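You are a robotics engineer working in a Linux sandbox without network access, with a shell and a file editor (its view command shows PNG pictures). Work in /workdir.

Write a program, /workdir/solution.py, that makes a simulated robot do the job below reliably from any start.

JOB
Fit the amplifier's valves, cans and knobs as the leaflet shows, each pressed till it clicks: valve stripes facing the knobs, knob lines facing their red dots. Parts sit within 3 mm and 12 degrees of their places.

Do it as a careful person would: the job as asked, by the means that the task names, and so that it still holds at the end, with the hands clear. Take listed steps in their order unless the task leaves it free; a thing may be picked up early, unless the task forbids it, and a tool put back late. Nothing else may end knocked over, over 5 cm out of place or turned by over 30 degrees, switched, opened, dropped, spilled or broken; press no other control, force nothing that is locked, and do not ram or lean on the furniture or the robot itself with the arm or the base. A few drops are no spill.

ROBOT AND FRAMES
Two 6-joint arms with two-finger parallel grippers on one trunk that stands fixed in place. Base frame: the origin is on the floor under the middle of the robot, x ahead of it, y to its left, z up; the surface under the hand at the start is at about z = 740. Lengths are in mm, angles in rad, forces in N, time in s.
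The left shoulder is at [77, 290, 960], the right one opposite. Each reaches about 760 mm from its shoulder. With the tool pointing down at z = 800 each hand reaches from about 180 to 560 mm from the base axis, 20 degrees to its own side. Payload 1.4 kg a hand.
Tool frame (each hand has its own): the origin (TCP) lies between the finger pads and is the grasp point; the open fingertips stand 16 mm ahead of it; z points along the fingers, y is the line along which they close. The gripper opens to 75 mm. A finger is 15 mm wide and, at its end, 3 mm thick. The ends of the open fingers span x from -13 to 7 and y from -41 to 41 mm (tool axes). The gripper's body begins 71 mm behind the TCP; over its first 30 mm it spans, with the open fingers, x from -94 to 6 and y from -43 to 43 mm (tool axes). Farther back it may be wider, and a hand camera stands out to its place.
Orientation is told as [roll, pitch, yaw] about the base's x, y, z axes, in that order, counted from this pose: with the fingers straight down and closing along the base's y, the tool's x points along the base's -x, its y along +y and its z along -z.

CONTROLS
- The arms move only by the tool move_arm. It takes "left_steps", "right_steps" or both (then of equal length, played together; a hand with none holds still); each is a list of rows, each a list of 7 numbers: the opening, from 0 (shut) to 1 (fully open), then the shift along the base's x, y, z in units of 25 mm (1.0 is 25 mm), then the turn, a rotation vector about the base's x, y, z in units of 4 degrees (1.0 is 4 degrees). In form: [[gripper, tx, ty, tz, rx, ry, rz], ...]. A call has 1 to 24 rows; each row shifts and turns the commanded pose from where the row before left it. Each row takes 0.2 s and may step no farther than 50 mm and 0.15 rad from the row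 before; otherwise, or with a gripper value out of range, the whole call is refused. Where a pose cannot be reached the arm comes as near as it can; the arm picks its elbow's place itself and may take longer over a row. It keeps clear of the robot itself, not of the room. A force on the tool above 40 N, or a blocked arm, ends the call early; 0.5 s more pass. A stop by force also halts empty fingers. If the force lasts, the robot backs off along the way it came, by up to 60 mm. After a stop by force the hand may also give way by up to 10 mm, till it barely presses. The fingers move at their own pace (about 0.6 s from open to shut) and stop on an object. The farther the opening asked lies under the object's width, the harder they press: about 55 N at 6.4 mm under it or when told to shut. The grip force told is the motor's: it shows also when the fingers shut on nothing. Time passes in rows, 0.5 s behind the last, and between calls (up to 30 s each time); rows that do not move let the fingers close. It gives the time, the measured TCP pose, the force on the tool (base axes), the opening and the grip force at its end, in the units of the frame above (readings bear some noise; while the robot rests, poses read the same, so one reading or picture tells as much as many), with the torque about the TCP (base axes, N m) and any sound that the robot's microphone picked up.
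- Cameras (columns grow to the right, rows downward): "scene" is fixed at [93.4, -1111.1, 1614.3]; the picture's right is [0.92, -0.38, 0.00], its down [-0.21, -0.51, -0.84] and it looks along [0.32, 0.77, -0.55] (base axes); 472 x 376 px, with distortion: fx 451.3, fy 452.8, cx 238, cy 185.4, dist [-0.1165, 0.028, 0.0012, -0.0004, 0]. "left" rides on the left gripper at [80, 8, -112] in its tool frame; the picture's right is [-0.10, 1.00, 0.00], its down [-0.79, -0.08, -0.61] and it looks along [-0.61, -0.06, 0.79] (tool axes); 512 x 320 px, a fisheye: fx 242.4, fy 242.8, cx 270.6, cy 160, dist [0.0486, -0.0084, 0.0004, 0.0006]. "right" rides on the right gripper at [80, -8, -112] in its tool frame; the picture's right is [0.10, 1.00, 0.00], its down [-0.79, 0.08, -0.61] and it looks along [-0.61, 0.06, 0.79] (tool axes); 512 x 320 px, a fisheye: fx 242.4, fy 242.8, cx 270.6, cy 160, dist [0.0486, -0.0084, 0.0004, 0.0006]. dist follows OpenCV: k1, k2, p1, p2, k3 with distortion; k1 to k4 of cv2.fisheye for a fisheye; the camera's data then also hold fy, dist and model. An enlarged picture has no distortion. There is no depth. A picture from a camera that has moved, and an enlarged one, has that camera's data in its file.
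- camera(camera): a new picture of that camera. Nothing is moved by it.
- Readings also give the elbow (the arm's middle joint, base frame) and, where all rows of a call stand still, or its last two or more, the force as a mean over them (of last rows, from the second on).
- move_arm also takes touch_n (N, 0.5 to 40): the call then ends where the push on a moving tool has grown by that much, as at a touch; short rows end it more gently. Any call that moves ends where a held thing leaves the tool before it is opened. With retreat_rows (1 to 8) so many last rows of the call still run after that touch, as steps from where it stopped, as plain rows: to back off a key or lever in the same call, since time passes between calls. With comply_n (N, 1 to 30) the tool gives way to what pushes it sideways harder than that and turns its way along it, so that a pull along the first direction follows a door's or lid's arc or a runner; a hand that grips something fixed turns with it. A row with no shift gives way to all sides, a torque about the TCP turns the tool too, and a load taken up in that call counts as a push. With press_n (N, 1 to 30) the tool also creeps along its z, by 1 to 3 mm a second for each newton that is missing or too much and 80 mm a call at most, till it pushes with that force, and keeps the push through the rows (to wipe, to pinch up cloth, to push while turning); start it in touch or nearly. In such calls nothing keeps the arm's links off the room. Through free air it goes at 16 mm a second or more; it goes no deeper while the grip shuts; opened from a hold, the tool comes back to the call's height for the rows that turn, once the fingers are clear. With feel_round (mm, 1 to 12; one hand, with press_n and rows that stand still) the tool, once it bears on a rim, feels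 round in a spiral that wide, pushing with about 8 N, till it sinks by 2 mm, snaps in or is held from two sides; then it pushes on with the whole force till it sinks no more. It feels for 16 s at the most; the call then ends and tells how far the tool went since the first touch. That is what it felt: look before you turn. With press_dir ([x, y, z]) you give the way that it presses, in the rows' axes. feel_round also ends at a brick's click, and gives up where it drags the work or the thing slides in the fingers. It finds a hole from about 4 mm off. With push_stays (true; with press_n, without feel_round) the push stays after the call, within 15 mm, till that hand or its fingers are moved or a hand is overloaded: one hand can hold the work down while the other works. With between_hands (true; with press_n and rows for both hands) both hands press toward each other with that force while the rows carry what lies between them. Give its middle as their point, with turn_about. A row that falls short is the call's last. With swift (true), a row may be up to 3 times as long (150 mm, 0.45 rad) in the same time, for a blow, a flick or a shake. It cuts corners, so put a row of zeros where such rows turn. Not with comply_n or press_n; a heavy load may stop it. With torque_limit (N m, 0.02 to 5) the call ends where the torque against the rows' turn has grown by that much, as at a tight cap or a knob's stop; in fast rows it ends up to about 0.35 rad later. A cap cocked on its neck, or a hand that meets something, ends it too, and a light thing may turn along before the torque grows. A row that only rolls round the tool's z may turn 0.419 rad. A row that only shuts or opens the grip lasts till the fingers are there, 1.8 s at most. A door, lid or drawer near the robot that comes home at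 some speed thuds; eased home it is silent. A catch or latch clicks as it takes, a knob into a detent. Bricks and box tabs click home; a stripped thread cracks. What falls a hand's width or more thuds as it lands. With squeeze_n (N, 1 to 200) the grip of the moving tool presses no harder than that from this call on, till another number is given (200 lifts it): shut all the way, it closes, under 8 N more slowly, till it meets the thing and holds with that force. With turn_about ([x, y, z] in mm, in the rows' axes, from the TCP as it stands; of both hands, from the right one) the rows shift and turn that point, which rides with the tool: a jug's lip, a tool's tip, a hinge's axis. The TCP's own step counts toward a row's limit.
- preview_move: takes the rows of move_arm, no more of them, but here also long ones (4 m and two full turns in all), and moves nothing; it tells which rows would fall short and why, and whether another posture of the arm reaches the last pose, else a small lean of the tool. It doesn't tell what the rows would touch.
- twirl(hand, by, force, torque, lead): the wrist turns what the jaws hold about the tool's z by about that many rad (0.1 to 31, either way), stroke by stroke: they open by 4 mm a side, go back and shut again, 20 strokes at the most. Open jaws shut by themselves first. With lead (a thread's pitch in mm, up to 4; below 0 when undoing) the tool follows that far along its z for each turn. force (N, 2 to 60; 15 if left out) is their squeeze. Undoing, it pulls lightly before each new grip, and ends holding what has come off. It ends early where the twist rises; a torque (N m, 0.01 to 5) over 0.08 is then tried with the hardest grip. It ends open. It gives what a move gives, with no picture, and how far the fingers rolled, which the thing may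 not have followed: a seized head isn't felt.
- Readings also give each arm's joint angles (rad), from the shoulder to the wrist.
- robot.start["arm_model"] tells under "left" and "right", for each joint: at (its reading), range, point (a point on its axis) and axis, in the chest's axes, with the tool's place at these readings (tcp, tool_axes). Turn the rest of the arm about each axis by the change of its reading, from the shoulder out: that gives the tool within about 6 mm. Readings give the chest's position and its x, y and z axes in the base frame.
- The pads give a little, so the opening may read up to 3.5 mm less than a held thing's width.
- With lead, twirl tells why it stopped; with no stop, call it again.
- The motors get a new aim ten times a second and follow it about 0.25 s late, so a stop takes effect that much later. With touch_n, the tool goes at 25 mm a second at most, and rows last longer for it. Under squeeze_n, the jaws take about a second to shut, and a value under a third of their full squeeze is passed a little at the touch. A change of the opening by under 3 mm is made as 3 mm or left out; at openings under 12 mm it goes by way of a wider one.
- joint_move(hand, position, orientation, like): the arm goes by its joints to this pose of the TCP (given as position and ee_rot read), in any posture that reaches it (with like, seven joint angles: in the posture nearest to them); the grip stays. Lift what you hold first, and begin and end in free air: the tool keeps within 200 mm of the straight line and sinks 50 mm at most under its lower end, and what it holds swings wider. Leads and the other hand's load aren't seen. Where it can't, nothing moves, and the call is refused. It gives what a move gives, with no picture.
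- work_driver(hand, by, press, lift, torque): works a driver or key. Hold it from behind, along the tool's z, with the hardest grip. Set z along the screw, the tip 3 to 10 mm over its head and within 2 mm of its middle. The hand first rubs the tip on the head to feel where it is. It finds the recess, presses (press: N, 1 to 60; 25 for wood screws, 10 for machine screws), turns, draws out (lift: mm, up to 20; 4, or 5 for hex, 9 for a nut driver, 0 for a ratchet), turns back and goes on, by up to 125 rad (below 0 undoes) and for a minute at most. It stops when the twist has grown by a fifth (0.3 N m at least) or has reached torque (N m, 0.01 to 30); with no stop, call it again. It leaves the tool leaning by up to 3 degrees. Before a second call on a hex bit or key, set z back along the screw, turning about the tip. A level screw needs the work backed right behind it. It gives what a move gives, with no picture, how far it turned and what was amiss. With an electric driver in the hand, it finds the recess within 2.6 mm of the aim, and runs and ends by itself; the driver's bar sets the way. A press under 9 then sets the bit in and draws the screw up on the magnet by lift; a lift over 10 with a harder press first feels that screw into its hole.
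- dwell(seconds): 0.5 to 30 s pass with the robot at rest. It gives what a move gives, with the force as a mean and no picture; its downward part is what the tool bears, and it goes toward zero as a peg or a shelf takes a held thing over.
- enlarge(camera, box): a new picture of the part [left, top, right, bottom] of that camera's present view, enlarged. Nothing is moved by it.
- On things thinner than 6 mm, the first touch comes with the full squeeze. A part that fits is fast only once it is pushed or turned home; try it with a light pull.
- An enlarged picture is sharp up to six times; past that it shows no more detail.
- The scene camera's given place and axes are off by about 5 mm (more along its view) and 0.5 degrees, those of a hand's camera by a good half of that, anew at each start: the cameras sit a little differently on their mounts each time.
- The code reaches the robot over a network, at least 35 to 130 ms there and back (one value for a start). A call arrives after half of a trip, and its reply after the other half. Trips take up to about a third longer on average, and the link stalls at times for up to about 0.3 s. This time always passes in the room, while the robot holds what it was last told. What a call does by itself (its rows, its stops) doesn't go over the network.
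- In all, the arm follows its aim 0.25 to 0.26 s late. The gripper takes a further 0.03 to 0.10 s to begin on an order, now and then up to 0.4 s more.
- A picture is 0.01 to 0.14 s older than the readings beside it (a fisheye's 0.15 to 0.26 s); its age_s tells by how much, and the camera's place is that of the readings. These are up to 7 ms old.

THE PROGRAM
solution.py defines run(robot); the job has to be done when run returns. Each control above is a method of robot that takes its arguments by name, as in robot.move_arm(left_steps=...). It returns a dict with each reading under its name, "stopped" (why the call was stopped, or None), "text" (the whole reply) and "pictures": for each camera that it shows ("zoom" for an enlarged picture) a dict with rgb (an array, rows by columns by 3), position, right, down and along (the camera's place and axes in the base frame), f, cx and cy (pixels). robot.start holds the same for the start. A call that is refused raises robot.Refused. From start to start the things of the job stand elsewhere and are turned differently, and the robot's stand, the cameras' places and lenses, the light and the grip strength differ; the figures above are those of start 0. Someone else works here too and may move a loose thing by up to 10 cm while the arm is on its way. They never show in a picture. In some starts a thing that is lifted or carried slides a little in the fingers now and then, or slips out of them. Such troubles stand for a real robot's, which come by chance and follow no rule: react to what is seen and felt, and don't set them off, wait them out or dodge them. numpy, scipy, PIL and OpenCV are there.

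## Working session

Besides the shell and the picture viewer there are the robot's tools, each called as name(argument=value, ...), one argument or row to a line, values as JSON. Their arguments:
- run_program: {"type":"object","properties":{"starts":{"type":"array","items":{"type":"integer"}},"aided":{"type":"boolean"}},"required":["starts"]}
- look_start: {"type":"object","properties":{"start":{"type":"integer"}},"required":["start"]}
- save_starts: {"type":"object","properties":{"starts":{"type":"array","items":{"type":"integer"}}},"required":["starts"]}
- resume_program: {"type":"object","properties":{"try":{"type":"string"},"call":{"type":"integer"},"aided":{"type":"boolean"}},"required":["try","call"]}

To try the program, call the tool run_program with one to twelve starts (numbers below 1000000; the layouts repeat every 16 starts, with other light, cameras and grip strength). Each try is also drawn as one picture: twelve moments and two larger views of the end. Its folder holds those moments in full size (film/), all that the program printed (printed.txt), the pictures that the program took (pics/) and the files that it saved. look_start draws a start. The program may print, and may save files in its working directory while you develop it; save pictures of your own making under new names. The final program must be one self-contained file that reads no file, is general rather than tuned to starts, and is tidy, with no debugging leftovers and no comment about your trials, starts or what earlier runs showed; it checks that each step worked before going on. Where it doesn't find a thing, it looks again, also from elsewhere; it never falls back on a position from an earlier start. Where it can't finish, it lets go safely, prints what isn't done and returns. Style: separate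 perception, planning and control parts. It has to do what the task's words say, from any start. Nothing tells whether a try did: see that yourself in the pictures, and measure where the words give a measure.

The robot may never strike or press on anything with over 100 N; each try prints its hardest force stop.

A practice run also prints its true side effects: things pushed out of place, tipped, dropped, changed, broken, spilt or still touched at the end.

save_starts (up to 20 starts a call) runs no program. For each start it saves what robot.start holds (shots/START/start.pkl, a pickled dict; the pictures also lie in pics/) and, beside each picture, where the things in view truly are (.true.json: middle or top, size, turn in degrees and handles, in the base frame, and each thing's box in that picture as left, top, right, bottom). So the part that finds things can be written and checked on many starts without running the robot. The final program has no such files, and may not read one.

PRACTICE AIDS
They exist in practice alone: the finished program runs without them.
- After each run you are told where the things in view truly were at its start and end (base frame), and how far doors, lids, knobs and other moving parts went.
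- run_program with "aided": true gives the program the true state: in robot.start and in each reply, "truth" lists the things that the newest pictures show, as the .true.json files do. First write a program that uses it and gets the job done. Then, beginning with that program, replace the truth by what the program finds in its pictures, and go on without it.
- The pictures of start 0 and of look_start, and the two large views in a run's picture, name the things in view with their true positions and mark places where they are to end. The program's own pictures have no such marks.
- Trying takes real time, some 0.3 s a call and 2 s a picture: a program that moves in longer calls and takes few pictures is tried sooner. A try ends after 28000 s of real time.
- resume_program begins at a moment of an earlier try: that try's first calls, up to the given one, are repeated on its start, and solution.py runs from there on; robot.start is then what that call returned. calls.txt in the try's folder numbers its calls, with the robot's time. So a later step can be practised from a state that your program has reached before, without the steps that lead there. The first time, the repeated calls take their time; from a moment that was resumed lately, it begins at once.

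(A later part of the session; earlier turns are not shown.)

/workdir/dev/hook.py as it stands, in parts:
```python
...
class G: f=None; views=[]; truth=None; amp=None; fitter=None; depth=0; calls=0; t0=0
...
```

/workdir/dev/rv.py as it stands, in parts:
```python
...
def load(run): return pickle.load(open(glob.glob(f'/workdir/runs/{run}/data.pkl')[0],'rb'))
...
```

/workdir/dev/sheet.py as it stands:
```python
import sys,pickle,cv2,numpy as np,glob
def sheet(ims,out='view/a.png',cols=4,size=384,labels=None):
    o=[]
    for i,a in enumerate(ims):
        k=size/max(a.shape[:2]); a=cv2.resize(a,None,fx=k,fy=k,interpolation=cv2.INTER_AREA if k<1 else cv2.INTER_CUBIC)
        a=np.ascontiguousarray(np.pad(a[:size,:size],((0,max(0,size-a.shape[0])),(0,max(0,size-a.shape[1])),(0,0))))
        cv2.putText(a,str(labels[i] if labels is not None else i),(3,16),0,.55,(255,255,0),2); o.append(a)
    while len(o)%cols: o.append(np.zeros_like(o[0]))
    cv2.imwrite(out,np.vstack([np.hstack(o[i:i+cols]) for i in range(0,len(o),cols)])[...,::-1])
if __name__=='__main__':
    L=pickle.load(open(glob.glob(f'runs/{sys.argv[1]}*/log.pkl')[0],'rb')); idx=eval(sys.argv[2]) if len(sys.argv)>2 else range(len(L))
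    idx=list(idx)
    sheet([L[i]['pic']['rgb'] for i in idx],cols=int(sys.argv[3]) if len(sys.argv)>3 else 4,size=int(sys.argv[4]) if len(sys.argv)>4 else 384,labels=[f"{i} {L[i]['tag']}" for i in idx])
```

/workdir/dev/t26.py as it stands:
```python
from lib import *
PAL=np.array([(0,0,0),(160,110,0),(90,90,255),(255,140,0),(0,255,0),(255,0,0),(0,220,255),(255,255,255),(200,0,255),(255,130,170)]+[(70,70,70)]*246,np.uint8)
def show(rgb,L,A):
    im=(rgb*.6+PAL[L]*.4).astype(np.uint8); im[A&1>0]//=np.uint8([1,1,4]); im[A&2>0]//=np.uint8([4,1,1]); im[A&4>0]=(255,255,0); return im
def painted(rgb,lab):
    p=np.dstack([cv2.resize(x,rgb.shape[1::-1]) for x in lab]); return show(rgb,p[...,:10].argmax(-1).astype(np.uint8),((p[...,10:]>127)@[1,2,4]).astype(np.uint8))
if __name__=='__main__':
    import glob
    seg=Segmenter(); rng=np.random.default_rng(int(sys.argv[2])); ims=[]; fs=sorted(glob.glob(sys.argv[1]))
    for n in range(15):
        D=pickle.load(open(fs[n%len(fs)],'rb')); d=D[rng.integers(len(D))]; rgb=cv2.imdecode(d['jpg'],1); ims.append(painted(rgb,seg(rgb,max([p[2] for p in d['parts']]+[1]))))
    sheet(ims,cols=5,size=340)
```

```bash
cd /workdir
cat > dev/lg.sh <<'E'
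#!/bin/bash
cut -c1-${W:-170} /workdir/runs/$1/out.txt | grep -v "^ *File\|^  *\^\|^    [a-z]" | grep -v ">> [a-z_]* stops so far: [0-9]*$" | grep -v "pick_up $\|recover $" | sed 's/  */ /g'
E
chmod +x dev/lg.sh; dev/lg.sh 024_start11 | grep -v "oracle\|fit_held\|push: 1[28]" | awk '$1>778'
```

```text
 817 #379 inspect: oriented False 0.69
 830 #386 plan_meeting: 6.6
 830 #386 hand_over right
 864 #406 hand_over: width 26.9
 890 #420 inspect: oriented False 0.46
 906 #427 plan_meeting: 8.3
 906 #427 hand_over left
 937 #442 hand_over: width 29.2
 937 #443 inspect: oriented True 1.00
 954 #450 plan_meeting: 5.4
 954 #450 hand_over right
 983 #466 hand_over: width 26.9
 983 #467 inspect: oriented True 0.99
 1003 #474 fit driver valve left z [ 4.1 -2.6 -8.8] cost 2.2
 1040 #494 let_in: True (17: z14.0 [-3.2 1.4]) (16: z14.0 [-2.9 0.9]) (15: z13.9 [-2.9 0.9]) (7: z4.1 [-0.4 0.1]) (-0: z0.4 [ 0.1 -1.3])
 1050 #498 >> move_arm heard: snap | stops so far: 1
 1053 #498 push: 24N z 0.2
 1057 #500 examine screening can left [524. 192.2 792.6]
 1073 #506 examine: v[147, 148, 149] [523.9 192.7 792.6] err[1.1 1.3 0.6] tilt 0/0 oriented True n=5
 1079 #509 sight_in: v150 shift [ 0. -0.5 -0.2] err[1.2 0.9 0.4] tilt 0/0
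 1092 #517 grip: width 42.6 miss [-0. -2.2 0.9]
 1095 #519 inspect: oriented True 0.09
 1106 #525 fit screening can left z [ 4.8 1.3 -8.7] cost 1.3
 1135 #542 let_in: True (14: z12.0 [-0.9 1.3]) (12: z11.5 [-0.4 0.4]) (3: z3.3 [-0.1 -0.1]) (0: z1.2 [ 0.1 -0.1])
 1143 #545 push: 24N z 2.0
 1143 #546 >> move_arm heard: snap | stops so far: 1
 1146 #546 push: 29N z 0.3
 1150 #548 examine screening can right [ 610.3 -211.8 778. ]
 1165 #555 examine: v[160, 161, 162] [ 610.7 -220.7 779.7] err[-0.8 -1.8 0.7] tilt 90/91 oriented True n=4
 1172 #558 sight_in: v163 shift [ 0.7 0.9 -0.7] err[-0. -0.9 0. ] tilt 90/91
 1182 #564 grip: width 41.6 miss [-0.3 0.2 0.7]
 1184 #566 inspect: oriented True 0.09
 1202 #573 plan_meeting: 5.2
 1202 #573 hand_over right
 1234 #590 hand_over: width 41.9
 1234 #591 inspect: oriented True 0.09
 1244 #597 fit screening can left z [ 1.4 -7. -7. ] cost 1.7
 1282 #617 let_in: True (14: z9.2 [-3. 1.5]) (12: z8.2 [-3.3 0.6]) (12: z8.3 [-2.8 1.3]) (3: z1.5 [0.3 0.6]) (0: z1.4 [0.4 0.6])
 1288 #620 >> move_arm heard: snap | stops so far: 1
 1291 #620 push: 24N z 0.0
 1294 #622 examine volume knob right [ 537.2 -212. 764.3]
 1308 #628 examine: v[180, 181, 182] [ 539.1 -212.9 764.4] err[ 0.7 -1.4 -2.6] tilt 0/0 roll -0 oriented True n=3
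 1316 #632 sight_in: v183 shift [ 0.5 2.5 -0.5] err[ 1.2 1.1 -3.1] tilt 0/0 roll -0
 1324 #636 grip: width 32.7 miss [-1.4 0.6 -0.3]
 1326 #638 inspect: oriented True 1.00
 1340 #644 plan_meeting: 8.7
 1340 #644 hand_over right
 1375 #663 hand_over: width 32.7
 1375 #664 inspect: oriented True 0.99
 1393 #671 plan_meeting: 5.9
 1393 #671 hand_over left
 1423 #686 hand_over: width 32.7
 1423 #687 inspect: oriented True 1.00
 1435 #693 fit volume knob right z [ 0.1 -0.1 -10. ] cost 1.8
 1452 #700 fit TROUBLE the volume knob cannot be fitted as it is held
 1452 #700 bring_home TROUBLE the volume knob cannot be fitted as it is held
 1456 #703 inspect: oriented True 1.00
 1472 #710 plan_meeting: 8.6
 1472 #710 hand_over right
 1505 #725 hand_over: width 32.2
 1505 #726 inspect: oriented True 1.00
 1527 #735 plan_meeting: 5.3
 1527 #735 hand_over left
 1559 #751 hand_over: width 32.7
 1559 #752 inspect: oriented True 1.00
 1578 #760 fit volume knob right z [ 0. -0.1 -10. ] cost 2.1
 1594 #766 fit TROUBLE the volume knob cannot be fitted as it is held
 1594 #766 bring_home TROUBLE the volume knob cannot be fitted as it is held
 1598 #769 inspect: oriented True 1.00
 1609 #775 fit volume knob right z [ 0.5 -0.4 -10. ] cost 1.9
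 1625 #782 fit TROUBLE the volume knob cannot be fitted as it is held
 1625 #782 bring_home TROUBLE the volume knob cannot be fitted as it is held
 1629 #785 inspect: oriented True 1.00
 1641 #791 fit volume knob right z [ 0. -0. -10.] cost 2.1
 1664 #805 fit TROUBLE the volume knob cannot be fitted as it is held
 1664 #805 bring_home TROUBLE the volume knob cannot be fitted as it is held
 1668 #808 inspect: oriented True 1.00
 1685 #815 fit volume knob right z [ 0.1 -0.2 -10. ] cost 1.8
 1708 #829 fit TROUBLE the volume knob cannot be fitted as it is held
 1708 #829 bring_home TROUBLE the volume knob cannot be fitted as it is held
 1712 #832 inspect: oriented True 1.00
 1732 #839 fit volume knob right z [ 0.1 0. -10. ] cost 1.8
 1765 #858 push: 6N z 12.1
 1767 #859 let_in: False (16: z12.7 [-5.4 -2.7]) (14: z12.0 [-3.9 -3.1]) (14: z12.0 [-4.7 -1.5]) (5: z11.5 [-4.5 -1.3]) (21: z18.7 [-5.1 -1.8])
 1768 #862 fit TROUBLE the volume knob cannot be fitted as it is held
 1768 #862 bring_home TROUBLE the volume knob cannot be fitted as it is held
 1773 #865 inspect: oriented True 1.00
 1793 #873 fit volume knob right z [ -0. -0.1 -10. ] cost 2.0
 1825 #891 let_in: True (16: z12.2 [-2.9 -0.8]) (14: z12.8 [-1.9 -1.4]) (14: z11.7 [-2.7 -0.8]) (5: z3.3 [-0.8 -0.3]) (0: z1.7 [-0.6 1.7])
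 1834 #895 >> move_arm heard: snap | stops so far: 1
 1837 #895 push: 24N z -0.3
 1840 #897 examine tone knob right [ 424.9 -316.3 766.1]
 1861 #905 examine: v[271, 272, 273] [ 423.1 -317.9 765.8] err[-1.9 -1.2 -1.2] tilt 0/0 roll -0 oriented True n=2
 1867 #908 sight_in: v274 shift [0.3 0.7 0.3] err[-1.5 -0.5 -0.9] tilt 0/0 roll -0
 1876 #913 grip: width 23.2 miss [-0.2 -0.2 -0.1]
 1878 #915 inspect: oriented True 1.00
 1892 #921 fit tone knob right z [ 4.4 2.4 -8.7] cost 2.9
 1916 #938 let_in: True (16: z12.5 [-4.1 -0.2]) (14: z11.9 [-4.1 -0.2]) (14: z11.9 [-3.8 0. ]) (5: z6.2 [-0.2 -1. ]) (0: z1.0 [-0.1 -0.1])
 1919 #940 >> move_arm heard: snap | stops so far: 1
 1925 #942 examine tone knob left [432.8 174.8 767.1]
 1940 #948 examine: v[284, 285, 286] [433.6 175. 766.1] err[ 0.7 1.6 -0.9] tilt 0/0 roll -0 oriented True n=1
 1947 #951 sight_in: v287 shift [-1.3 -0.5 2.2] err[-0.5 1.1 1.3] tilt 0/0 roll -0
 1958 #958 grip: width 23.7 miss [0.8 0.9 0. ]
 1960 #960 inspect: oriented True 1.00
 1971 #966 fit tone knob left z [ 5. 1. -8.6] cost 1.8
 2001 #984 let_in: True (16: z15.2 [-1.6 -0.7]) (14: z13.2 [-1.2 -0.2]) (14: z12.1 [-0.3 -0.8]) (5: z8.2 [-0.2 -0.1]) (0: z1.4 [-0.4 -0.2])
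 2014 #988 push: 24N z 1.4
 2014 #989 >> move_arm heard: snap | stops so far: 1
 2016 #989 push: 29N z 0.6
 2025 #993 cpu 131 views 297
```

```bash
cd /workdir && dev/lg.sh 024_start0 | grep -v "oracle\|fit_held\|push: 1[28]" | head -90
```

```text
 0 #0 survey 
 171 #77 mark was off -10
 171 #77 leaf err [ 1.7 4.4 -0.2] boards [np.float64(2.1), np.float64(0.7)]
 171 #77 MISSED tone knob [446.2 174.4 767. ]
 171 #77 survey: views 32 boards [array([516.2, 175. ]), array([ 502. , -307.2])] leaf (array([776.8, -34. ]), -83) sc[453 118 779] to[ 447 -373 767] vo[ 422 -315 7
 171 #77 examine rectifier valve left [588.2 144. 798.4]
 211 #83 examine: v[32, 33, 34] [587.3 142. 799.8] err[-0.8 2. -0.2] tilt 0/0 roll 0 oriented True n=10
 225 #88 sight_in: v35 shift [ 2.3 1.7 -1.3] err[ 1.5 3.6 -1.5] tilt 0/0 roll 0
 239 #97 pick_up TROUBLE the left hand is held up on its way to a rectifier valve
 245 #100 examine rectifier valve left [589.6 143.7 798.5]
 257 #106 examine: v[36, 37, 38] [590.2 144.4 797.8] err[ 2.1 4.3 -2.2] tilt 0/0 roll 0 oriented True n=10
 263 #109 sight_in: v39 shift [0.4 1.5 0.6] err[ 2.5 5.8 -1.7] tilt 0/0 roll 0
 276 #117 grip: width 37.4 miss [-0.1 -0.1 0.9]
 278 #119 inspect: oriented True 1.00
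 288 #125 plan_meeting: 8.3
 288 #125 hand_over left
 320 #141 hand_over: width 29.2
 320 #142 inspect: oriented True 1.00
 336 #149 plan_meeting: 5.3
 336 #149 hand_over right
 369 #166 hand_over: width 36.7
 369 #167 inspect: oriented True 0.99
 383 #174 plan_meeting: 9.5
 383 #174 hand_over left
 418 #194 hand_over: width 29.2
 441 #207 inspect: oriented False 0.65
 456 #214 plan_meeting: 7.4
 456 #214 hand_over right
 491 #231 hand_over: width 36.7
 523 #246 inspect: oriented False 0.52
 540 #253 plan_meeting: 9.3
 540 #253 hand_over left
 566 #268 hand_over: width 29.2
 595 #283 inspect: oriented True 0.92
 607 #289 plan_meeting: 5.8
 607 #289 hand_over right
 631 #304 hand_over: width 36.7
 631 #304 put_down 
 631 #304 put_down TROUBLE there is nowhere to set the rectifier valve down
 631 #304 bring_home TROUBLE there is nowhere to set the rectifier valve down
 668 #321 inspect: oriented False 0.27
 681 #328 plan_meeting: 9.5
 681 #328 hand_over left
 719 #347 hand_over: width 28.9
 746 #362 inspect: oriented False 0.26
 766 #370 plan_meeting: 7.7
 766 #370 hand_over right
 798 #387 hand_over: width 38.1
 837 #403 inspect: oriented False 0.61
 855 #410 plan_meeting: 9.5
 855 #410 hand_over left
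 879 #424 hand_over: width 29.2
 904 #439 inspect: oriented False 0.69
 921 #447 plan_meeting: 7.0
 921 #447 hand_over right
 954 #463 hand_over: width 36.7
 985 #478 inspect: oriented False 0.64
 996 #484 plan_meeting: 9.6
 996 #484 hand_over left
 1020 #499 hand_over: width 29.2
 1047 #514 inspect: oriented False 0.38
 1060 #520 plan_meeting: 7.9
 1060 #520 hand_over right
 1090 #536 hand_over: width 38.1
 1090 #536 put_down 
 1090 #536 put_down TROUBLE there is nowhere to set the rectifier valve down
 1090 #536 bring_home TROUBLE there is nowhere to set the rectifier valve down
 1125 #552 inspect: oriented False 0.47
 1141 #559 plan_meeting: 9.5
 1141 #559 hand_over left
 1165 #572 hand_over: width 29.2
 1195 #586 inspect: oriented False 0.37
 1209 #592 plan_meeting: 8.1
 1209 #592 hand_over right
 1243 #609 hand_over: width 38.1
 1293 #629 inspect: oriented False 0.75
 1302 #635 plan_meeting: 5.5
 1302 #635 hand_over left
 1333 #651 hand_over: width 38.1
 1366 #667 inspect: oriented False 0.80
 1376 #673 plan_meeting: 7.9
 1376 #673 hand_over right
 1403 #688 hand_over: width 37.7
 1427 #698 inspect: oriented True 0.93
 1443 #705 plan_meeting: 4.5
 1443 #705 hand_over left
 1479 #723 hand_over: width 38.1
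 1479 #724 inspect: oriented True 0.98
 1495 #731 fit rectifier valve right z [ 1.4 2.2 -9.7] cost 0.9
 1515 #745 let_in: True (17: z18.1 [0.8 0.6]) (16: z15.4 [-0.2 0.5]) (7: z7.5 [-0.4 1.1]) (-0: z1.2 [-0.1 0.2])
```

```bash
cd /workdir && dev/lg.sh 024_start0 | grep -v "oracle\|fit_held\|push: 1[28]" | awk '$1>1515'; echo; dev/lg.sh 024_start5 | grep -v "oracle\|fit_held\|push: 1[28]\|inspect: oriented True\|hand_over \|examine [a-z]\|bring_home TR" | cut -c1-150 | awk '{$2="";print}' | head -150
```

```text
 1528 #749 push: 24N z 1.4
 1528 #750 >> move_arm heard: snap
 1531 #750 push: 29N z 0.1
 1534 #752 examine power valve left [590.8 317.6 750.4]
 1556 #759 examine: v[250, 251, 252] [588.9 318.9 755.1] err[-0.3 2.9 -0.3] tilt 86/90 oriented False n=9
 1563 #762 sight_in TROUBLE a power valve has moved
 1563 #762 pick_up TROUBLE a power valve has moved
 1566 #764 examine power valve left [588.9 318.9 755.1]
 1581 #771 examine: v[254, 255, 256] [587.5 321.2 752.3] err[-2.6 5.2 -3.3] tilt 84/90 oriented False n=9
 1588 #774 sight_in TROUBLE a power valve has moved
 1588 #774 pick_up TROUBLE a power valve has moved
 1589 #775 examine power valve left [587.5 321.2 752.3]
 1605 #782 examine: v[258, 259, 260] [587.7 320.5 754.6] err[-1.5 4.5 -0.6] tilt 88/90 oriented False n=9
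 1612 #785 sight_in TROUBLE a power valve has moved
 1612 #785 pick_up TROUBLE a power valve has moved
 1613 #786 examine power valve left [587.7 320.5 754.6]
 1628 #792 examine: v[262, 263, 264] [590.5 318.5 754.4] err[ 1.2 2.5 -0.8] tilt 89/90 oriented False n=9
 1636 #795 sight_in TROUBLE a power valve has moved
 1636 #795 pick_up TROUBLE a power valve has moved
 1637 #796 examine power valve left [590.5 318.5 754.4]
 1656 #803 examine: v[266, 267, 268] [597.4 321.2 754.8] err[ 1.2 5.2 -0.5] tilt 88/90 oriented False n=9
 1661 #806 sight_in: v269 shift [-1.3 -0.6 0.6] err[-0.1 4.6 0.1] tilt 88/90
 1676 #815 pick_up TROUBLE the left hand is held up on its way to a power valve
 1680 #817 examine power valve right [ 648.7 -403.9 753.9]
 1698 #825 examine: v[270, 271, 272] [ 646.9 -402.8 755.3] err[0.4 2. 0.3] tilt 90/90 oriented False n=9
 1711 #827 pick_up TROUBLE the right arm finds no clear way
 1717 #828 examine power valve right [ 646.9 -402.8 755.3]
 1732 #835 examine: v[273, 274, 275] [ 648.6 -402.5 754.5] err[ 2.1 2.3 -0.6] tilt 89/90 oriented False n=9
 1735 #836 pick_up TROUBLE the right arm finds no clear way
 1740 #837 examine power valve right [ 648.6 -402.5 754.5]
 1758 #844 examine: v[276, 277, 278] [ 648. -402.6 755.5] err[1.5 2.2 0.5] tilt 90/90 oriented False n=9
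 1760 #845 pick_up TROUBLE the right arm finds no clear way
 1769 #847 cpu 146 views 279

0  survey
170  mark was off 7
170  leaf err [ 1.3 11.9 -1.1] boards [np.float64(3.5), np.float64(1.7)]
170  MISSED driver valve [ 552.4 -410.1 754.8]
170  MISSED tone knob [454.8 287.2 767. ]
170  survey: views 31 boards [array([517.6, 240. ]), array([ 533., -280.])] leaf (array([ 808.4, -137.9]), -94) sc[439 230 780] sc[ 536 -246 794]
203  examine: v[31, 32, 33] [575. 185.9 799.3] err[ 2.6 -0.3 -0.7] tilt 0/0 roll -0 oriented True n=10
211  sight_in: v34 shift [ 1.1 2.1 -0.1] err[ 3.8 1.8 -0.8] tilt 0/0 roll -0
222  grip: width 38.0 miss [ 0.1 -0.3 0. ]
238  fit rectifier valve left z [ 2.6 -6.5 -7.1] cost 1.7
271  let_in: True (18: z17.6 [-0.9 -0.5]) (16: z15.6 [-1.3 -0.8]) (16: z15.3 [-1.3 -0.8]) (7: z6.7 [-0.2 -0.5]) (0: z1.3 [ 0.6 -0.3])
276  >> move_arm heard: snap
280  push: 24N z 0.1
300  examine: v[44, 45, 46] [596.4 249.9 800.7] err[ 3.3 -1.3 -0.3] tilt 0/0 roll -0 oriented True n=10
308  sight_in: v47 shift [0. 2. 1.] err[3.3 0.7 0.7] tilt 0/0 roll -0
318  grip: width 27.8 miss [-0.5 0.1 0.2]
336  fit power valve left z [ 8. -3.3 -5.1] cost 2.4
366  let_in: True (17: z20.1 [1.2 0.7]) (16: z16.6 [-0.3 -0.6]) (7: z8.6 [-0.2 -1.3]) (-0: z1.6 [ 0.7 -0. ])
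372  >> move_arm heard: snap
376  push: 24N z 0.2
398  examine TROUBLE a power valve is not where it was
398  pick_up TROUBLE a power valve is not where it was
414  examine: v[60, 61, 62] [ 355.9 -258.1 755.5] err[-2.2 -0.9 0.5] tilt 91/90 oriented False n=8
420  sight_in: v63 shift [ 0.3 0.7 -0.2] err[-1.9 -0.2 0.3] tilt 91/90
430  grip: width 29.0 miss [-1.3 -0.1 0.9]
466  inspect: oriented False 0.42
482  plan_meeting: 5.0
514  hand_over: width 28.5
550  inspect: oriented False 0.44
566  plan_meeting: 7.4
599  hand_over: width 28.8
632  inspect: oriented False 0.57
650  plan_meeting: 4.9
678  hand_over: width 28.5
711  inspect: oriented False 0.62
729  plan_meeting: 7.5
769  hand_over: width 29.0
793  inspect: oriented False 0.70
811  plan_meeting: 4.4
837  hand_over: width 27.8
876  inspect: oriented False 0.46
888  plan_meeting: 7.6
920  hand_over: width 29.0
920  put_down
949  examine: v[142, 143, 144] [ 345.9 -453.1 754.6] err[-3. -0.6 -0.3] tilt 91/90 oriented False n=8
955  sight_in: v145 shift [-0.1 1.6 0.5] err[-3.1 0.9 0.1] tilt 91/90
962  grip: width 28.0 miss [ 0.7 -1.3 0.5]
999  inspect: oriented False 0.54
1017  plan_meeting: 5.3
1046  hand_over: width 28.5
1078  inspect: oriented False 0.47
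1093  plan_meeting: 7.3
1123  hand_over: width 28.8
1162  inspect: oriented False 0.56
1178  plan_meeting: 4.7
1209  hand_over: width 28.5
1241  inspect: oriented False 0.30
1254  plan_meeting: 7.6
1279  hand_over: width 28.8
1313  inspect: oriented False 0.52
1324  plan_meeting: 4.7
1363  hand_over: width 28.5
1388  inspect: oriented False 0.64
1401  plan_meeting: 7.5
1437  hand_over: width 28.5
1437  put_down
1466  examine: v[224, 225, 226] [ 379.6 -444.8 754.8] err[-1.9 -0.6 -0.1] tilt 91/90 oriented False n=8
1473  sight_in: v227 shift [-0.6 0.1 0.7] err[-2.4 -0.5 0.6] tilt 91/90
1482  grip: width 28.2 miss [-0.2 1. 0.3]
1524  inspect: oriented False 0.19
1537  plan_meeting: 7.4
1565  hand_over: width 28.0
1594  inspect: oriented False 0.57
1613  plan_meeting: 4.8
1644  hand_over: width 27.8
1669  inspect: oriented False 0.43
1680  fit power valve right z [-1.7 2. -9.7] cost 1.1
1712  let_in: True (18: z18.6 [0.3 2. ]) (16: z15.8 [-0.1 1.2]) (16: z14.9 [-1.7 0.1]) (7: z9.2 [0.2 0.9]) (0: z1.7 [-0.3 0.2])
1720  >> move_arm heard: snap
1723  push: 24N z 0.0
1743  examine: v[269, 270, 271] [527.6 273. 788.7] err[1.2 0.4 0.7] tilt 0/0 roll -0 oriented True n=7
1750  sight_in: v272 shift [-0.9 0.5 -0.1] err[0.2 0.9 0.5] tilt 0/0 roll -0
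1757  grip: width 27.0 miss [-0.7 -0.8 -0.2]
1780  fit driver valve left z [ 1.8 -6.9 -7. ] cost 1.4
1810  push: 6N z 14.3
1812  let_in: False (18: z15.9 [-1.5 0.3]) (16: z17.0 [0.3 0. ]) (7: z14.0 [ 2.9 -2.4]) (23: z22.5 [-0.5 -0.7])
1823  push: 6N z 15.2
1824  let_in: False (18: z21.7 [ 0.3 -1.4]) (16: z19.2 [ 0.5 -0.8]) (16: z17.1 [ 0.7 -0.6]) (7: z14.3 [ 2.9 -1.7]) (23: z22.8 [-0.5 -0. ])
1833  let_in: True (18: z20.3 [-0.6 -1. ]) (16: z17.1 [-0.3 0.2]) (7: z11.1 [ 0.5 -0.6]) (0: z2.9 [-0. -0.9])
1846  push: 24N z 0.2
1846  >> move_arm heard: snap
1849  push: 29N z 0.4
1871  examine: v[286, 287, 288] [ 552.6 -413.1 753.9] err[-1.1 -3.8 -1. ] tilt 91/92 oriented False n=6
1881  sight_in: v289 shift [0. 0.6 1.8] err[-1. -3.2 0.8] tilt 91/92
1892  grip: width 28.8 miss [-0.9 -0.3 -0.2]
1936  inspect: oriented False 0.68
1956  plan_meeting: 7.7
1989  hand_over: width 26.5
2022  inspect: oriented False 0.69
2039  plan_meeting: 8.1
2071  hand_over: width 28.2
2095  plan_meeting: 5.0
2139  hand_over: width 27.5
2154  fit driver valve left z [-0.6 -4.9 -8.7] cost 1.0
2188  push: 6N z 15.6
2189  let_in: False (18: z20.3 [ 2.6 -2.2]) (16: z19.4 [ 2.4 -1.3]) (16: z19.1 [ 2.5 -1.3]) (7: z14.6 [ 4.3 -1.9]) (23: z27.3 [ 2.4 -1. ])
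2201  push: 6N z 17.6
2202  let_in: False (18: z21.2 [ 3.2 -1.7]) (16: z20.6 [ 3.4 -1.8]) (16: z18.9 [ 2.7 -0.7]) (7: z14.7 [ 4.8 -2.8]) (23: z25.9 [ 2.9 -1.3])
2214  push: 6N z 15.5
2216  let_in: False (18: z20.1 [ 1. -2.1]) (16: z20.4 [ 3.5 -0.8]) (16: z20.5 [ 3.2 -1.6]) (7: z14.8 [ 5. -2.2]) (23: z26.0 [ 2.9 -0.5])
2227  push: 6N z 14.8
2229  let_in: False (18: z21.1 [ 2.9 -0.6]) (16: z20.9 [ 3.3 -0.9]) (16: z21.1 [ 3.4 -1.1]) (7: z14.4 [ 4.6 -2. ]) (23: z25.7 [ 3. -1.1])
2240  push: 6N z 16.3
2242  let_in: False (18: z22.3 [ 1.9 -2. ]) (16: z20.4 [ 2.9 -1.5]) (16: z20.1 [ 2.9 -1.8]) (7: z14.4 [ 4.5 -3.1]) (23: z25.1 [ 1.7 -0.5])
2253  push: 6N z 16.6
2255  let_in: False (18: z23.3 [ 2.7 -0.7]) (16: z21.3 [ 2.8 -2.3]) (16: z20.4 [ 3.2 -1.3]) (7: z14.8 [ 5.1 -3.7]) (23: z25.2 [ 1.8 -0.1])
2266  push: 6N z 14.4
2268  let_in: False (18: z22.6 [ 2.1 -2.1]) (16: z20.6 [ 2.2 -1.6]) (16: z20.2 [ 2.9 -1.9]) (7: z14.3 [ 4.6 -2.4]) (23: z25.9 [ 2.2 -1.4])
2281  push: 6N z 15.6
2283  let_in: False (18: z22.1 [ 4. -1.8]) (16: z22.3 [ 4.1 -2.1]) (16: z20.9 [ 3.4 -2.2]) (7: z14.6 [ 4.8 -1.8]) (23: z24.9 [ 3.1 -1.6])
2285  fit TROUBLE the driver valve does not go into its place
2299  fit driver valve left z [-0.3 -5. -8.6] cost 1.3
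2328  push: 6N z 15.2
2330  let_in: False (17: z21.5 [ 2.6 -0.7]) (16: z21.3 [ 3.6 -0.7]) (15: z18.7 [ 2.8 -1.1]) (7: z14.5 [ 4.3 -2.5]) (23: z24.5 [ 1.5 -1.3])
2342  push: 6N z 15.9
2343  let_in: False (17: z23.6 [ 2.3 -1.9]) (16: z22.4 [ 3. -2.9]) (15: z19.6 [ 2.7 -1.7]) (7: z14.6 [ 3.9 -3. ]) (23: z26.2 [ 1.7 -1.3])
2354  push: 6N z 14.5
2356  let_in: False (17: z22.3 [ 2.8 -1.4]) (16: z20.5 [ 2.5 -1.7]) (15: z20.2 [ 2.8 -2.1]) (7: z14.1 [ 3.7 -3. ]) (23: z24.8 [ 1.5 -1.4])
2367  push: 6N z 15.9
2369  let_in: False (17: z21.7 [ 3.9 -1. ]) (16: z19.9 [ 2.8 -1.8]) (15: z18.4 [ 2.7 -0.2]) (7: z14.8 [ 4.2 -2.8]) (23: z25.8 [ 2. -1.9])
2380  push: 6N z 15.0
2382  let_in: False (17: z22.0 [ 2.6 -2. ]) (16: z20.7 [ 2.2 -1.1]) (15: z20.5 [ 2.9 -1.4]) (7: z14.4 [ 4.1 -2.3]) (23: z25.7 [ 2.2 -1.2])
2393  push: 6N z 18.8
2394  let_in: False (17: z22.3 [ 3.1 -1.8]) (16: z19.4 [ 2.2 -1.4]) (15: z18.6 [ 1.2 -1. ]) (7: z14.8 [ 3.9 -2.8]) (23: z25.6 [ 1.2 -1.4])
2406  push: 6N z 15.0
2408  let_in: False (17: z21.1 [ 1.4 -1.2]) (16: z19.1 [ 1.8 -0.5]) (15: z17.6 [ 1.8 -1.3]) (7: z14.4 [ 4. -2.6]) (23: z25.7 [ 1.9 -0.4])
2421  push: 6N z 15.3
2423  let_in: False (17: z21.6 [ 2.4 -2.4]) (16: z21.5 [ 2.5 -2.2]) (15: z21.6 [ 4.4 -1.2]) (7: z14.8 [ 4.8 -1.6]) (23: z28.3 [ 2.2 -1.9])
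2425  fit TROUBLE the driver valve does not go into its place
2441  fit driver valve left z [-0.4 -4.9 -8.7] cost 1.1
2476  push: 6N z 16.9
2478  let_in: False (17: z23.6 [ 4.1 -1.8]) (16: z21.8 [ 3.7 -1.9]) (15: z20.6 [ 3.9 -0.9]) (7: z15.0 [ 4.4 -3.1]) (23: z25.3 [ 2.3 -1.9])
2490  push: 6N z 15.2
2491  let_in: False (17: z21.7 [ 2. -1.8]) (16: z20.1 [ 2.7 -1.7]) (15: z20.1 [ 3.3 -1.6]) (7: z14.7 [ 4.4 -2.5]) (23: z25.7 [ 1.8 -0.7])
2503  push: 6N z 14.8
2505  let_in: False (17: z21.9 [ 2.3 -2.9]) (16: z20.4 [ 2.9 -2.1]) (15: z19.9 [ 3.3 -2.1]) (7: z14.3 [ 4.8 -2.8]) (23: z24.7 [ 2.9 -1.1])
2516  push: 6N z 15.7
2518  let_in: False (17: z22.3 [ 4.1 -2. ]) (16: z21.5 [ 4.7 -1.1]) (15: z21.7 [ 4.2 -2.4]) (7: z14.7 [ 4.7 -2.4]) (23: z25.2 [ 1.8 -1.1])
2529  push: 6N z 15.4
2531  let_in: False (17: z21.4 [ 1.5 -4.4]) (16: z20.3 [ 2.4 -2.6]) (15: z19.1 [ 2.7 -2.5]) (7: z14.9 [ 5. -2.2]) (23: z26.1 [ 3.5 -0.6])
```

```bash
cd /workdir && cat dev/plot.py dev/rv.py dev/lib.py && cat > dev/t41.py <<'E'
import pickle,numpy as np,sys
np.set_printoptions(precision=2,suppress=True,linewidth=200)
for r in ['024_start11','024_start5','024_start0','024_start2']:
    V=pickle.load(open(f'runs/{r}/data.pkl','rb'))['views']
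    for h in ('left','right'):
        vs=[v for v in V if v['hand']==h]
        for ch in np.array_split(np.arange(len(vs)),5):
            L=np.degrees([vs[i]['lag'] for i in ch]); print(r,h,vs[ch[0]]['call'],np.median(L,0),L.std(0))
E
python dev/t41.py
```

```text
import numpy as np, cv2
COL=[(200,0,0),(0,140,0),(0,0,220),(200,140,0),(160,0,160),(0,160,160)]
def panel(series,w=400,h=300,title='',lines=True):
    im=np.full((h,w,3),255,np.uint8); P=np.vstack([np.c_[x,y] for x,y in series]); lo,hi=P.min(0),P.max(0); sp=np.maximum(hi-lo,1e-9); lo,hi=lo-.05*sp,hi+.05*sp
    f=lambda p:(np.array([35,h-18])+(p-lo)/(hi-lo)*[w-40,-(h-24)]).astype(int)
    for ax in (0,1):
        st=10**np.floor(np.log10(sp[ax]/2)); st*=5 if sp[ax]/st>12 else 2 if sp[ax]/st>7 else 1
        for t in np.arange(np.ceil(lo[ax]/st),hi[ax]/st)*st:
            a,b=lo.copy(),hi.copy(); a[ax]=b[ax]=t; cv2.line(im,f(a),f(b),(150,)*3 if abs(t)<1e-9 else (225,)*3); cv2.putText(im,f'{t:.3g}',f(a)+([-10,14] if ax==0 else [-33,4]),0,.35,(0,0,0))
    for k,(x,y) in enumerate(series):
        U=f(np.c_[x,y])
        if lines is True or (lines and lines[k]): cv2.polylines(im,[U.astype(np.int32)],False,COL[k%6],1,cv2.LINE_AA)
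        for u in U: cv2.circle(im,u,2,COL[k%6],-1)
    cv2.putText(im,title,(40,14),0,.45,(0,0,0)); return im
def save(ims,cols=3,path='/workdir/view/a.png'):
    ims=ims+[ims[0]*0]*(-len(ims)%cols); cv2.imwrite(path,np.vstack([np.hstack(ims[i:i+cols]) for i in range(0,len(ims),cols)])[...,::-1])
"""python dev/rv.py RUN "idx" [cols size mode]"""
import os; os.environ['OMP_NUM_THREADS']=os.environ['OPENBLAS_NUM_THREADS']='1'
from lib import *
from t26 import painted
import glob
KN={k.name:k for k in KINDS}; seg=Segmenter(); ZC={'rect':35,'powe':36,'driv':23,'scre':34.5,'volu':9,'tone':9}
def load(run): return pickle.load(open(glob.glob(f'/workdir/runs/{run}/data.pkl')[0],'rb'))
def mk(d,labels=True):
    v=View(dict(rgb=np.ascontiguousarray(cv2.imdecode(d['jpg'],1)[...,::-1]),f=d['f'],cx=d['centre'][0],cy=d['centre'][1]),d['camera']); v.balls=d['balls']; v.hand=d['hand']; v.on_plate=d['on_plate']; v.q,v.lag=d['q'],d['lag']; v.d=d
    if labels: v.labels=seg(v.rgb,d['scale'])
    return v
def wire(v,kind,T,im,col):
    for cloud,label,side in outlines_of(kind):
        if side==0 or label==TOP:
            P,N=hull_points(v,T,cloud,2.5 if side==0 else 1.5)
            for p in v.project(apply(T,P)): cv2.circle(im,tuple(int(a*16) for a in np.clip(p,-999,999)),16,col,-1,cv2.LINE_AA,4)
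if __name__=='__main__':
    D=load(sys.argv[1]); idx=list(eval(sys.argv[2])); mode=sys.argv[5] if len(sys.argv)>5 else 'p'; ims=[]
    for i in idx:
        d=D['views'][i]; v=mk(d); g=(255*(v.rgb/255.)**.7).astype(np.uint8); im=painted(g,v.labels) if 'p' in mode else g
        if 'w' in mode:
            if d['held']: wire(v,KN[d['held'][1]],d['held'][3]@inverse(d['held'][2]),im,(255,255,0))
            for n,T,_ in d['loose']:
                if v.scale(T[:3,3])<6: wire(v,KN[n],T,im,(0,255,0))
        ims.append(im)
    sheet(ims,cols=int(sys.argv[3]) if len(sys.argv)>3 else 4,size=int(sys.argv[4]) if len(sys.argv)>4 else 384,labels=[f"{i} {D['views'][i]['hand'][0]} {D['views'][i]['tag'].split('/')[-1]}" for i in idx])
"""loads src/*.py into one namespace"""
import glob as _g, pickle, sys, time, os, json
for _f in sorted(_g.glob(''+os.environ.get('SRC','/workdir/src')+'/*.py')):
    exec(compile(open(_f).read(),_f,'exec'),globals())
np.set_printoptions(precision=2,suppress=True,linewidth=170)
sys.path.insert(0,'/workdir/dev')
from sheet import sheet
def campose(p):
    R=np.array([p['right'],p['down'],p['along']]).T; u,_,v=np.linalg.svd(R); return pose(u@v,p['position'])
def rtcp(r,h): return pose(Rotation.from_euler('xyz',r[h+'_ee_rot']).as_matrix()@TOOL_DOWN,r[h+'_position'])
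def old_q(e):
    h=e['hand']; q=backward(h,campose(e['pic'])@inverse(camera_mount(h)))[0]; return q,backward(h,e['cmd'])[0]-q
def old_cal(L,verbose=False):
    cal=Calibration()
    for e in L:
        if e['tag']!='amp': continue
        h=e['hand']; q,lag=old_q(e); v=View(e['pic'],cal.tool(h,q,lag)@cal.mount(h)); t=time.time(); fix=None; how='t'
        if len(cal.sightings[h])>=3: fix=track_plate(v,inverse(cal.amplifier)@v.camera,cal.spread(h))
        if fix is None: fix=search_plate(v,cal.spread(h)); how='s'
        if fix is None: print('no fix'); continue
        if not cal.places: cal.new_place(v.camera@inverse(fix.camera))
        d=distance(cal.amplifier@fix.camera,v.camera); cal.add(h,q,lag,fix); t1=time.time(); cal.solve()
        if verbose: print(f"{h[0]}{how} {len(fix.dots)} {d[0]:.1f}mm {d[1]/DEG:.2f}d {t1-t:.1f}+{time.time()-t1:.1f}s",end=' | ')
    return cal
def old_view(cal,e):
    h=e['hand']; q,lag=old_q(e); return View(e['pic'],cal.tool(h,q,lag)@cal.mount(h))
024_start11 left 3 [ 0.07 -0.    0.03 -0.03  0.06  0.04] [0.13 0.37 0.74 0.61 0.29 0.29]
024_start11 left 143 [ 0.15  0.36 -0.46 -0.2  -0.21  0.11] [0.22 0.52 0.65 0.78 0.36 0.44]
024_start11 left 383 [ 0.25  0.47 -0.75  0.44 -0.15  0.38] [0.23 0.56 0.99 0.81 0.4  0.35]
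024_start11 left 579 [ 0.48  0.46 -0.62  0.3  -0.03  0.26] [0.21 0.59 1.08 1.2  0.48 0.63]
024_start11 left 789 [ 0.44  0.59 -0.4  -0.02  0.21  0.25] [0.25 0.32 0.62 0.82 0.32 0.35]
024_start11 right 41 [ 0.02  0.41 -0.07 -0.23 -0.22 -0.24] [0.18 0.36 0.32 0.32 0.25 0.31]
024_start11 right 203 [ 0.01  0.27 -0.01 -0.26 -0.27 -0.16] [0.14 0.38 0.53 0.51 0.28 0.25]
024_start11 right 435 [ 0.18  0.65 -0.56 -0.1  -0.13  0.02] [0.14 0.36 0.35 0.36 0.29 0.38]
024_start11 right 648 [ 0.25  0.86 -0.98 -0.14 -0.07  0.18] [0.15 0.46 1.02 0.64 0.24 0.34]
024_start11 right 808 [ 0.16  1.13 -1.84  0.52 -0.12  0.12] [0.15 0.6  0.89 0.49 0.18 0.31]
024_start5 left 3 [ 0.12  0.09  0.   -0.26  0.06  0.22] [0.19 0.36 0.4  0.6  0.33 0.37]
024_start5 left 416 [ 0.22 -0.11  0.51 -0.88 -0.11  0.34] [0.19 0.35 0.4  0.48 0.39 0.31]
024_start5 left 940 [ 0.12 -0.43  1.81 -1.27 -0.34  0.26] [0.17 0.59 0.56 0.38 0.34 0.29]
024_start5 left 1479 [ 0.3  -0.27  1.24 -0.99  0.12  0.57] [0.16 0.59 0.57 0.74 0.33 0.42]
024_start5 left 2001 [ 0.29 -0.67  1.55 -1.14  0.16  0.52] [0.18 0.81 1.37 0.92 0.3  0.25]
024_start5 right 44 [ 0.15  0.17 -0.14  0.11 -0.18  0.09] [0.18 0.4  0.39 0.48 0.35 0.35]
024_start5 right 461 [ 0.09  0.15 -0.32  0.04 -0.15  0.15] [0.2  0.42 0.47 0.67 0.34 0.37]
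024_start5 right 913 [ 0.09  0.19 -0.26 -0.1  -0.26  0.33] [0.16 0.25 0.41 0.53 0.39 0.29]
024_start5 right 1471 [ 0.17  0.09 -0.29  0.14  0.08  0.35] [0.17 0.39 0.55 0.74 0.5  0.35]
024_start5 right 1951 [ 0.35  0.11 -0.21 -0.09 -0.05  0.45] [0.21 0.4  0.7  0.74 0.52 0.32]
024_start0 left 3 [-0.05  0.05  0.18 -0.16 -0.08  0.01] [0.17 0.48 0.45 0.4  0.31 0.27]
024_start0 left 149 [ 0.08  0.03  0.42 -0.64 -0.14  0.43] [0.21 0.32 0.37 0.41 0.31 0.38]
024_start0 left 323 [-0.14  0.02  0.22 -0.34 -0.22  0.35] [0.2  0.32 0.29 0.4  0.4  0.32]
024_start0 left 514 [ 0.14 -0.07  0.4  -0.31 -0.04  0.46] [0.22 0.33 0.29 0.47 0.38 0.37]
024_start0 left 680 [ 0.21 -0.47  1.   -0.5  -0.13  0.22] [0.17 0.48 1.5  1.08 0.38 0.33]
024_start0 right 47 [ 0.07  0.27 -0.05 -0.13 -0.21 -0.07] [0.13 0.36 0.26 0.38 0.31 0.32]
024_start0 right 197 [ 0.06  0.33  0.03 -0.39 -0.3  -0.  ] [0.12 0.34 0.35 0.78 0.32 0.46]
024_start0 right 351 [ 0.15  0.4   0.17 -0.71 -0.05  0.07] [0.18 0.45 0.33 0.53 0.41 0.34]
024_start0 right 503 [ 0.27  0.39  0.2  -0.9  -0.05  0.25] [0.14 0.35 0.43 0.54 0.44 0.45]
024_start0 right 655 [ 0.06  0.46  0.11 -0.4  -0.    0.12] [0.2  0.38 0.3  0.6  0.41 0.3 ]
024_start2 left 3 [ 0.07  0.05  0.04 -0.13 -0.11  0.07] [0.17 0.36 0.4  0.52 0.35 0.31]
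024_start2 left 402 [-0.1  -0.02  0.09 -0.13 -0.21 -0.05] [0.21 0.39 0.44 0.5  0.44 0.26]
024_start2 left 832 [-0.23  0.1  -0.17  0.07 -0.29 -0.22] [0.22 0.45 0.54 0.65 0.41 0.36]
024_start2 left 1246 [-0.3   0.6  -0.46  0.05 -0.26 -0.26] [0.22 0.54 0.71 0.71 0.45 0.42]
024_start2 left 1682 [-0.3   0.67 -0.37 -0.   -0.1  -0.14] [0.27 0.53 0.8  0.67 0.53 0.34]
024_start2 right 45 [-0.08  0.45  0.05 -0.19 -0.21 -0.18] [0.18 0.41 0.42 0.61 0.35 0.4 ]
024_start2 right 444 [-0.18  0.49 -0.04 -0.18 -0.24 -0.54] [0.16 0.43 0.54 0.57 0.32 0.42]
024_start2 right 893 [-0.18  0.38  0.05 -0.22 -0.23 -0.51] [0.22 0.38 0.51 0.76 0.3  0.37]
024_start2 right 1315 [ 0.02  0.2   0.43 -0.6  -0.13 -0.3 ] [0.19 0.43 0.47 0.57 0.37 0.32]
024_start2 right 1759 [ 0.15  0.44  0.47 -0.75 -0.02 -0.03] [0.18 0.39 0.37 0.52 0.32 0.44]
```

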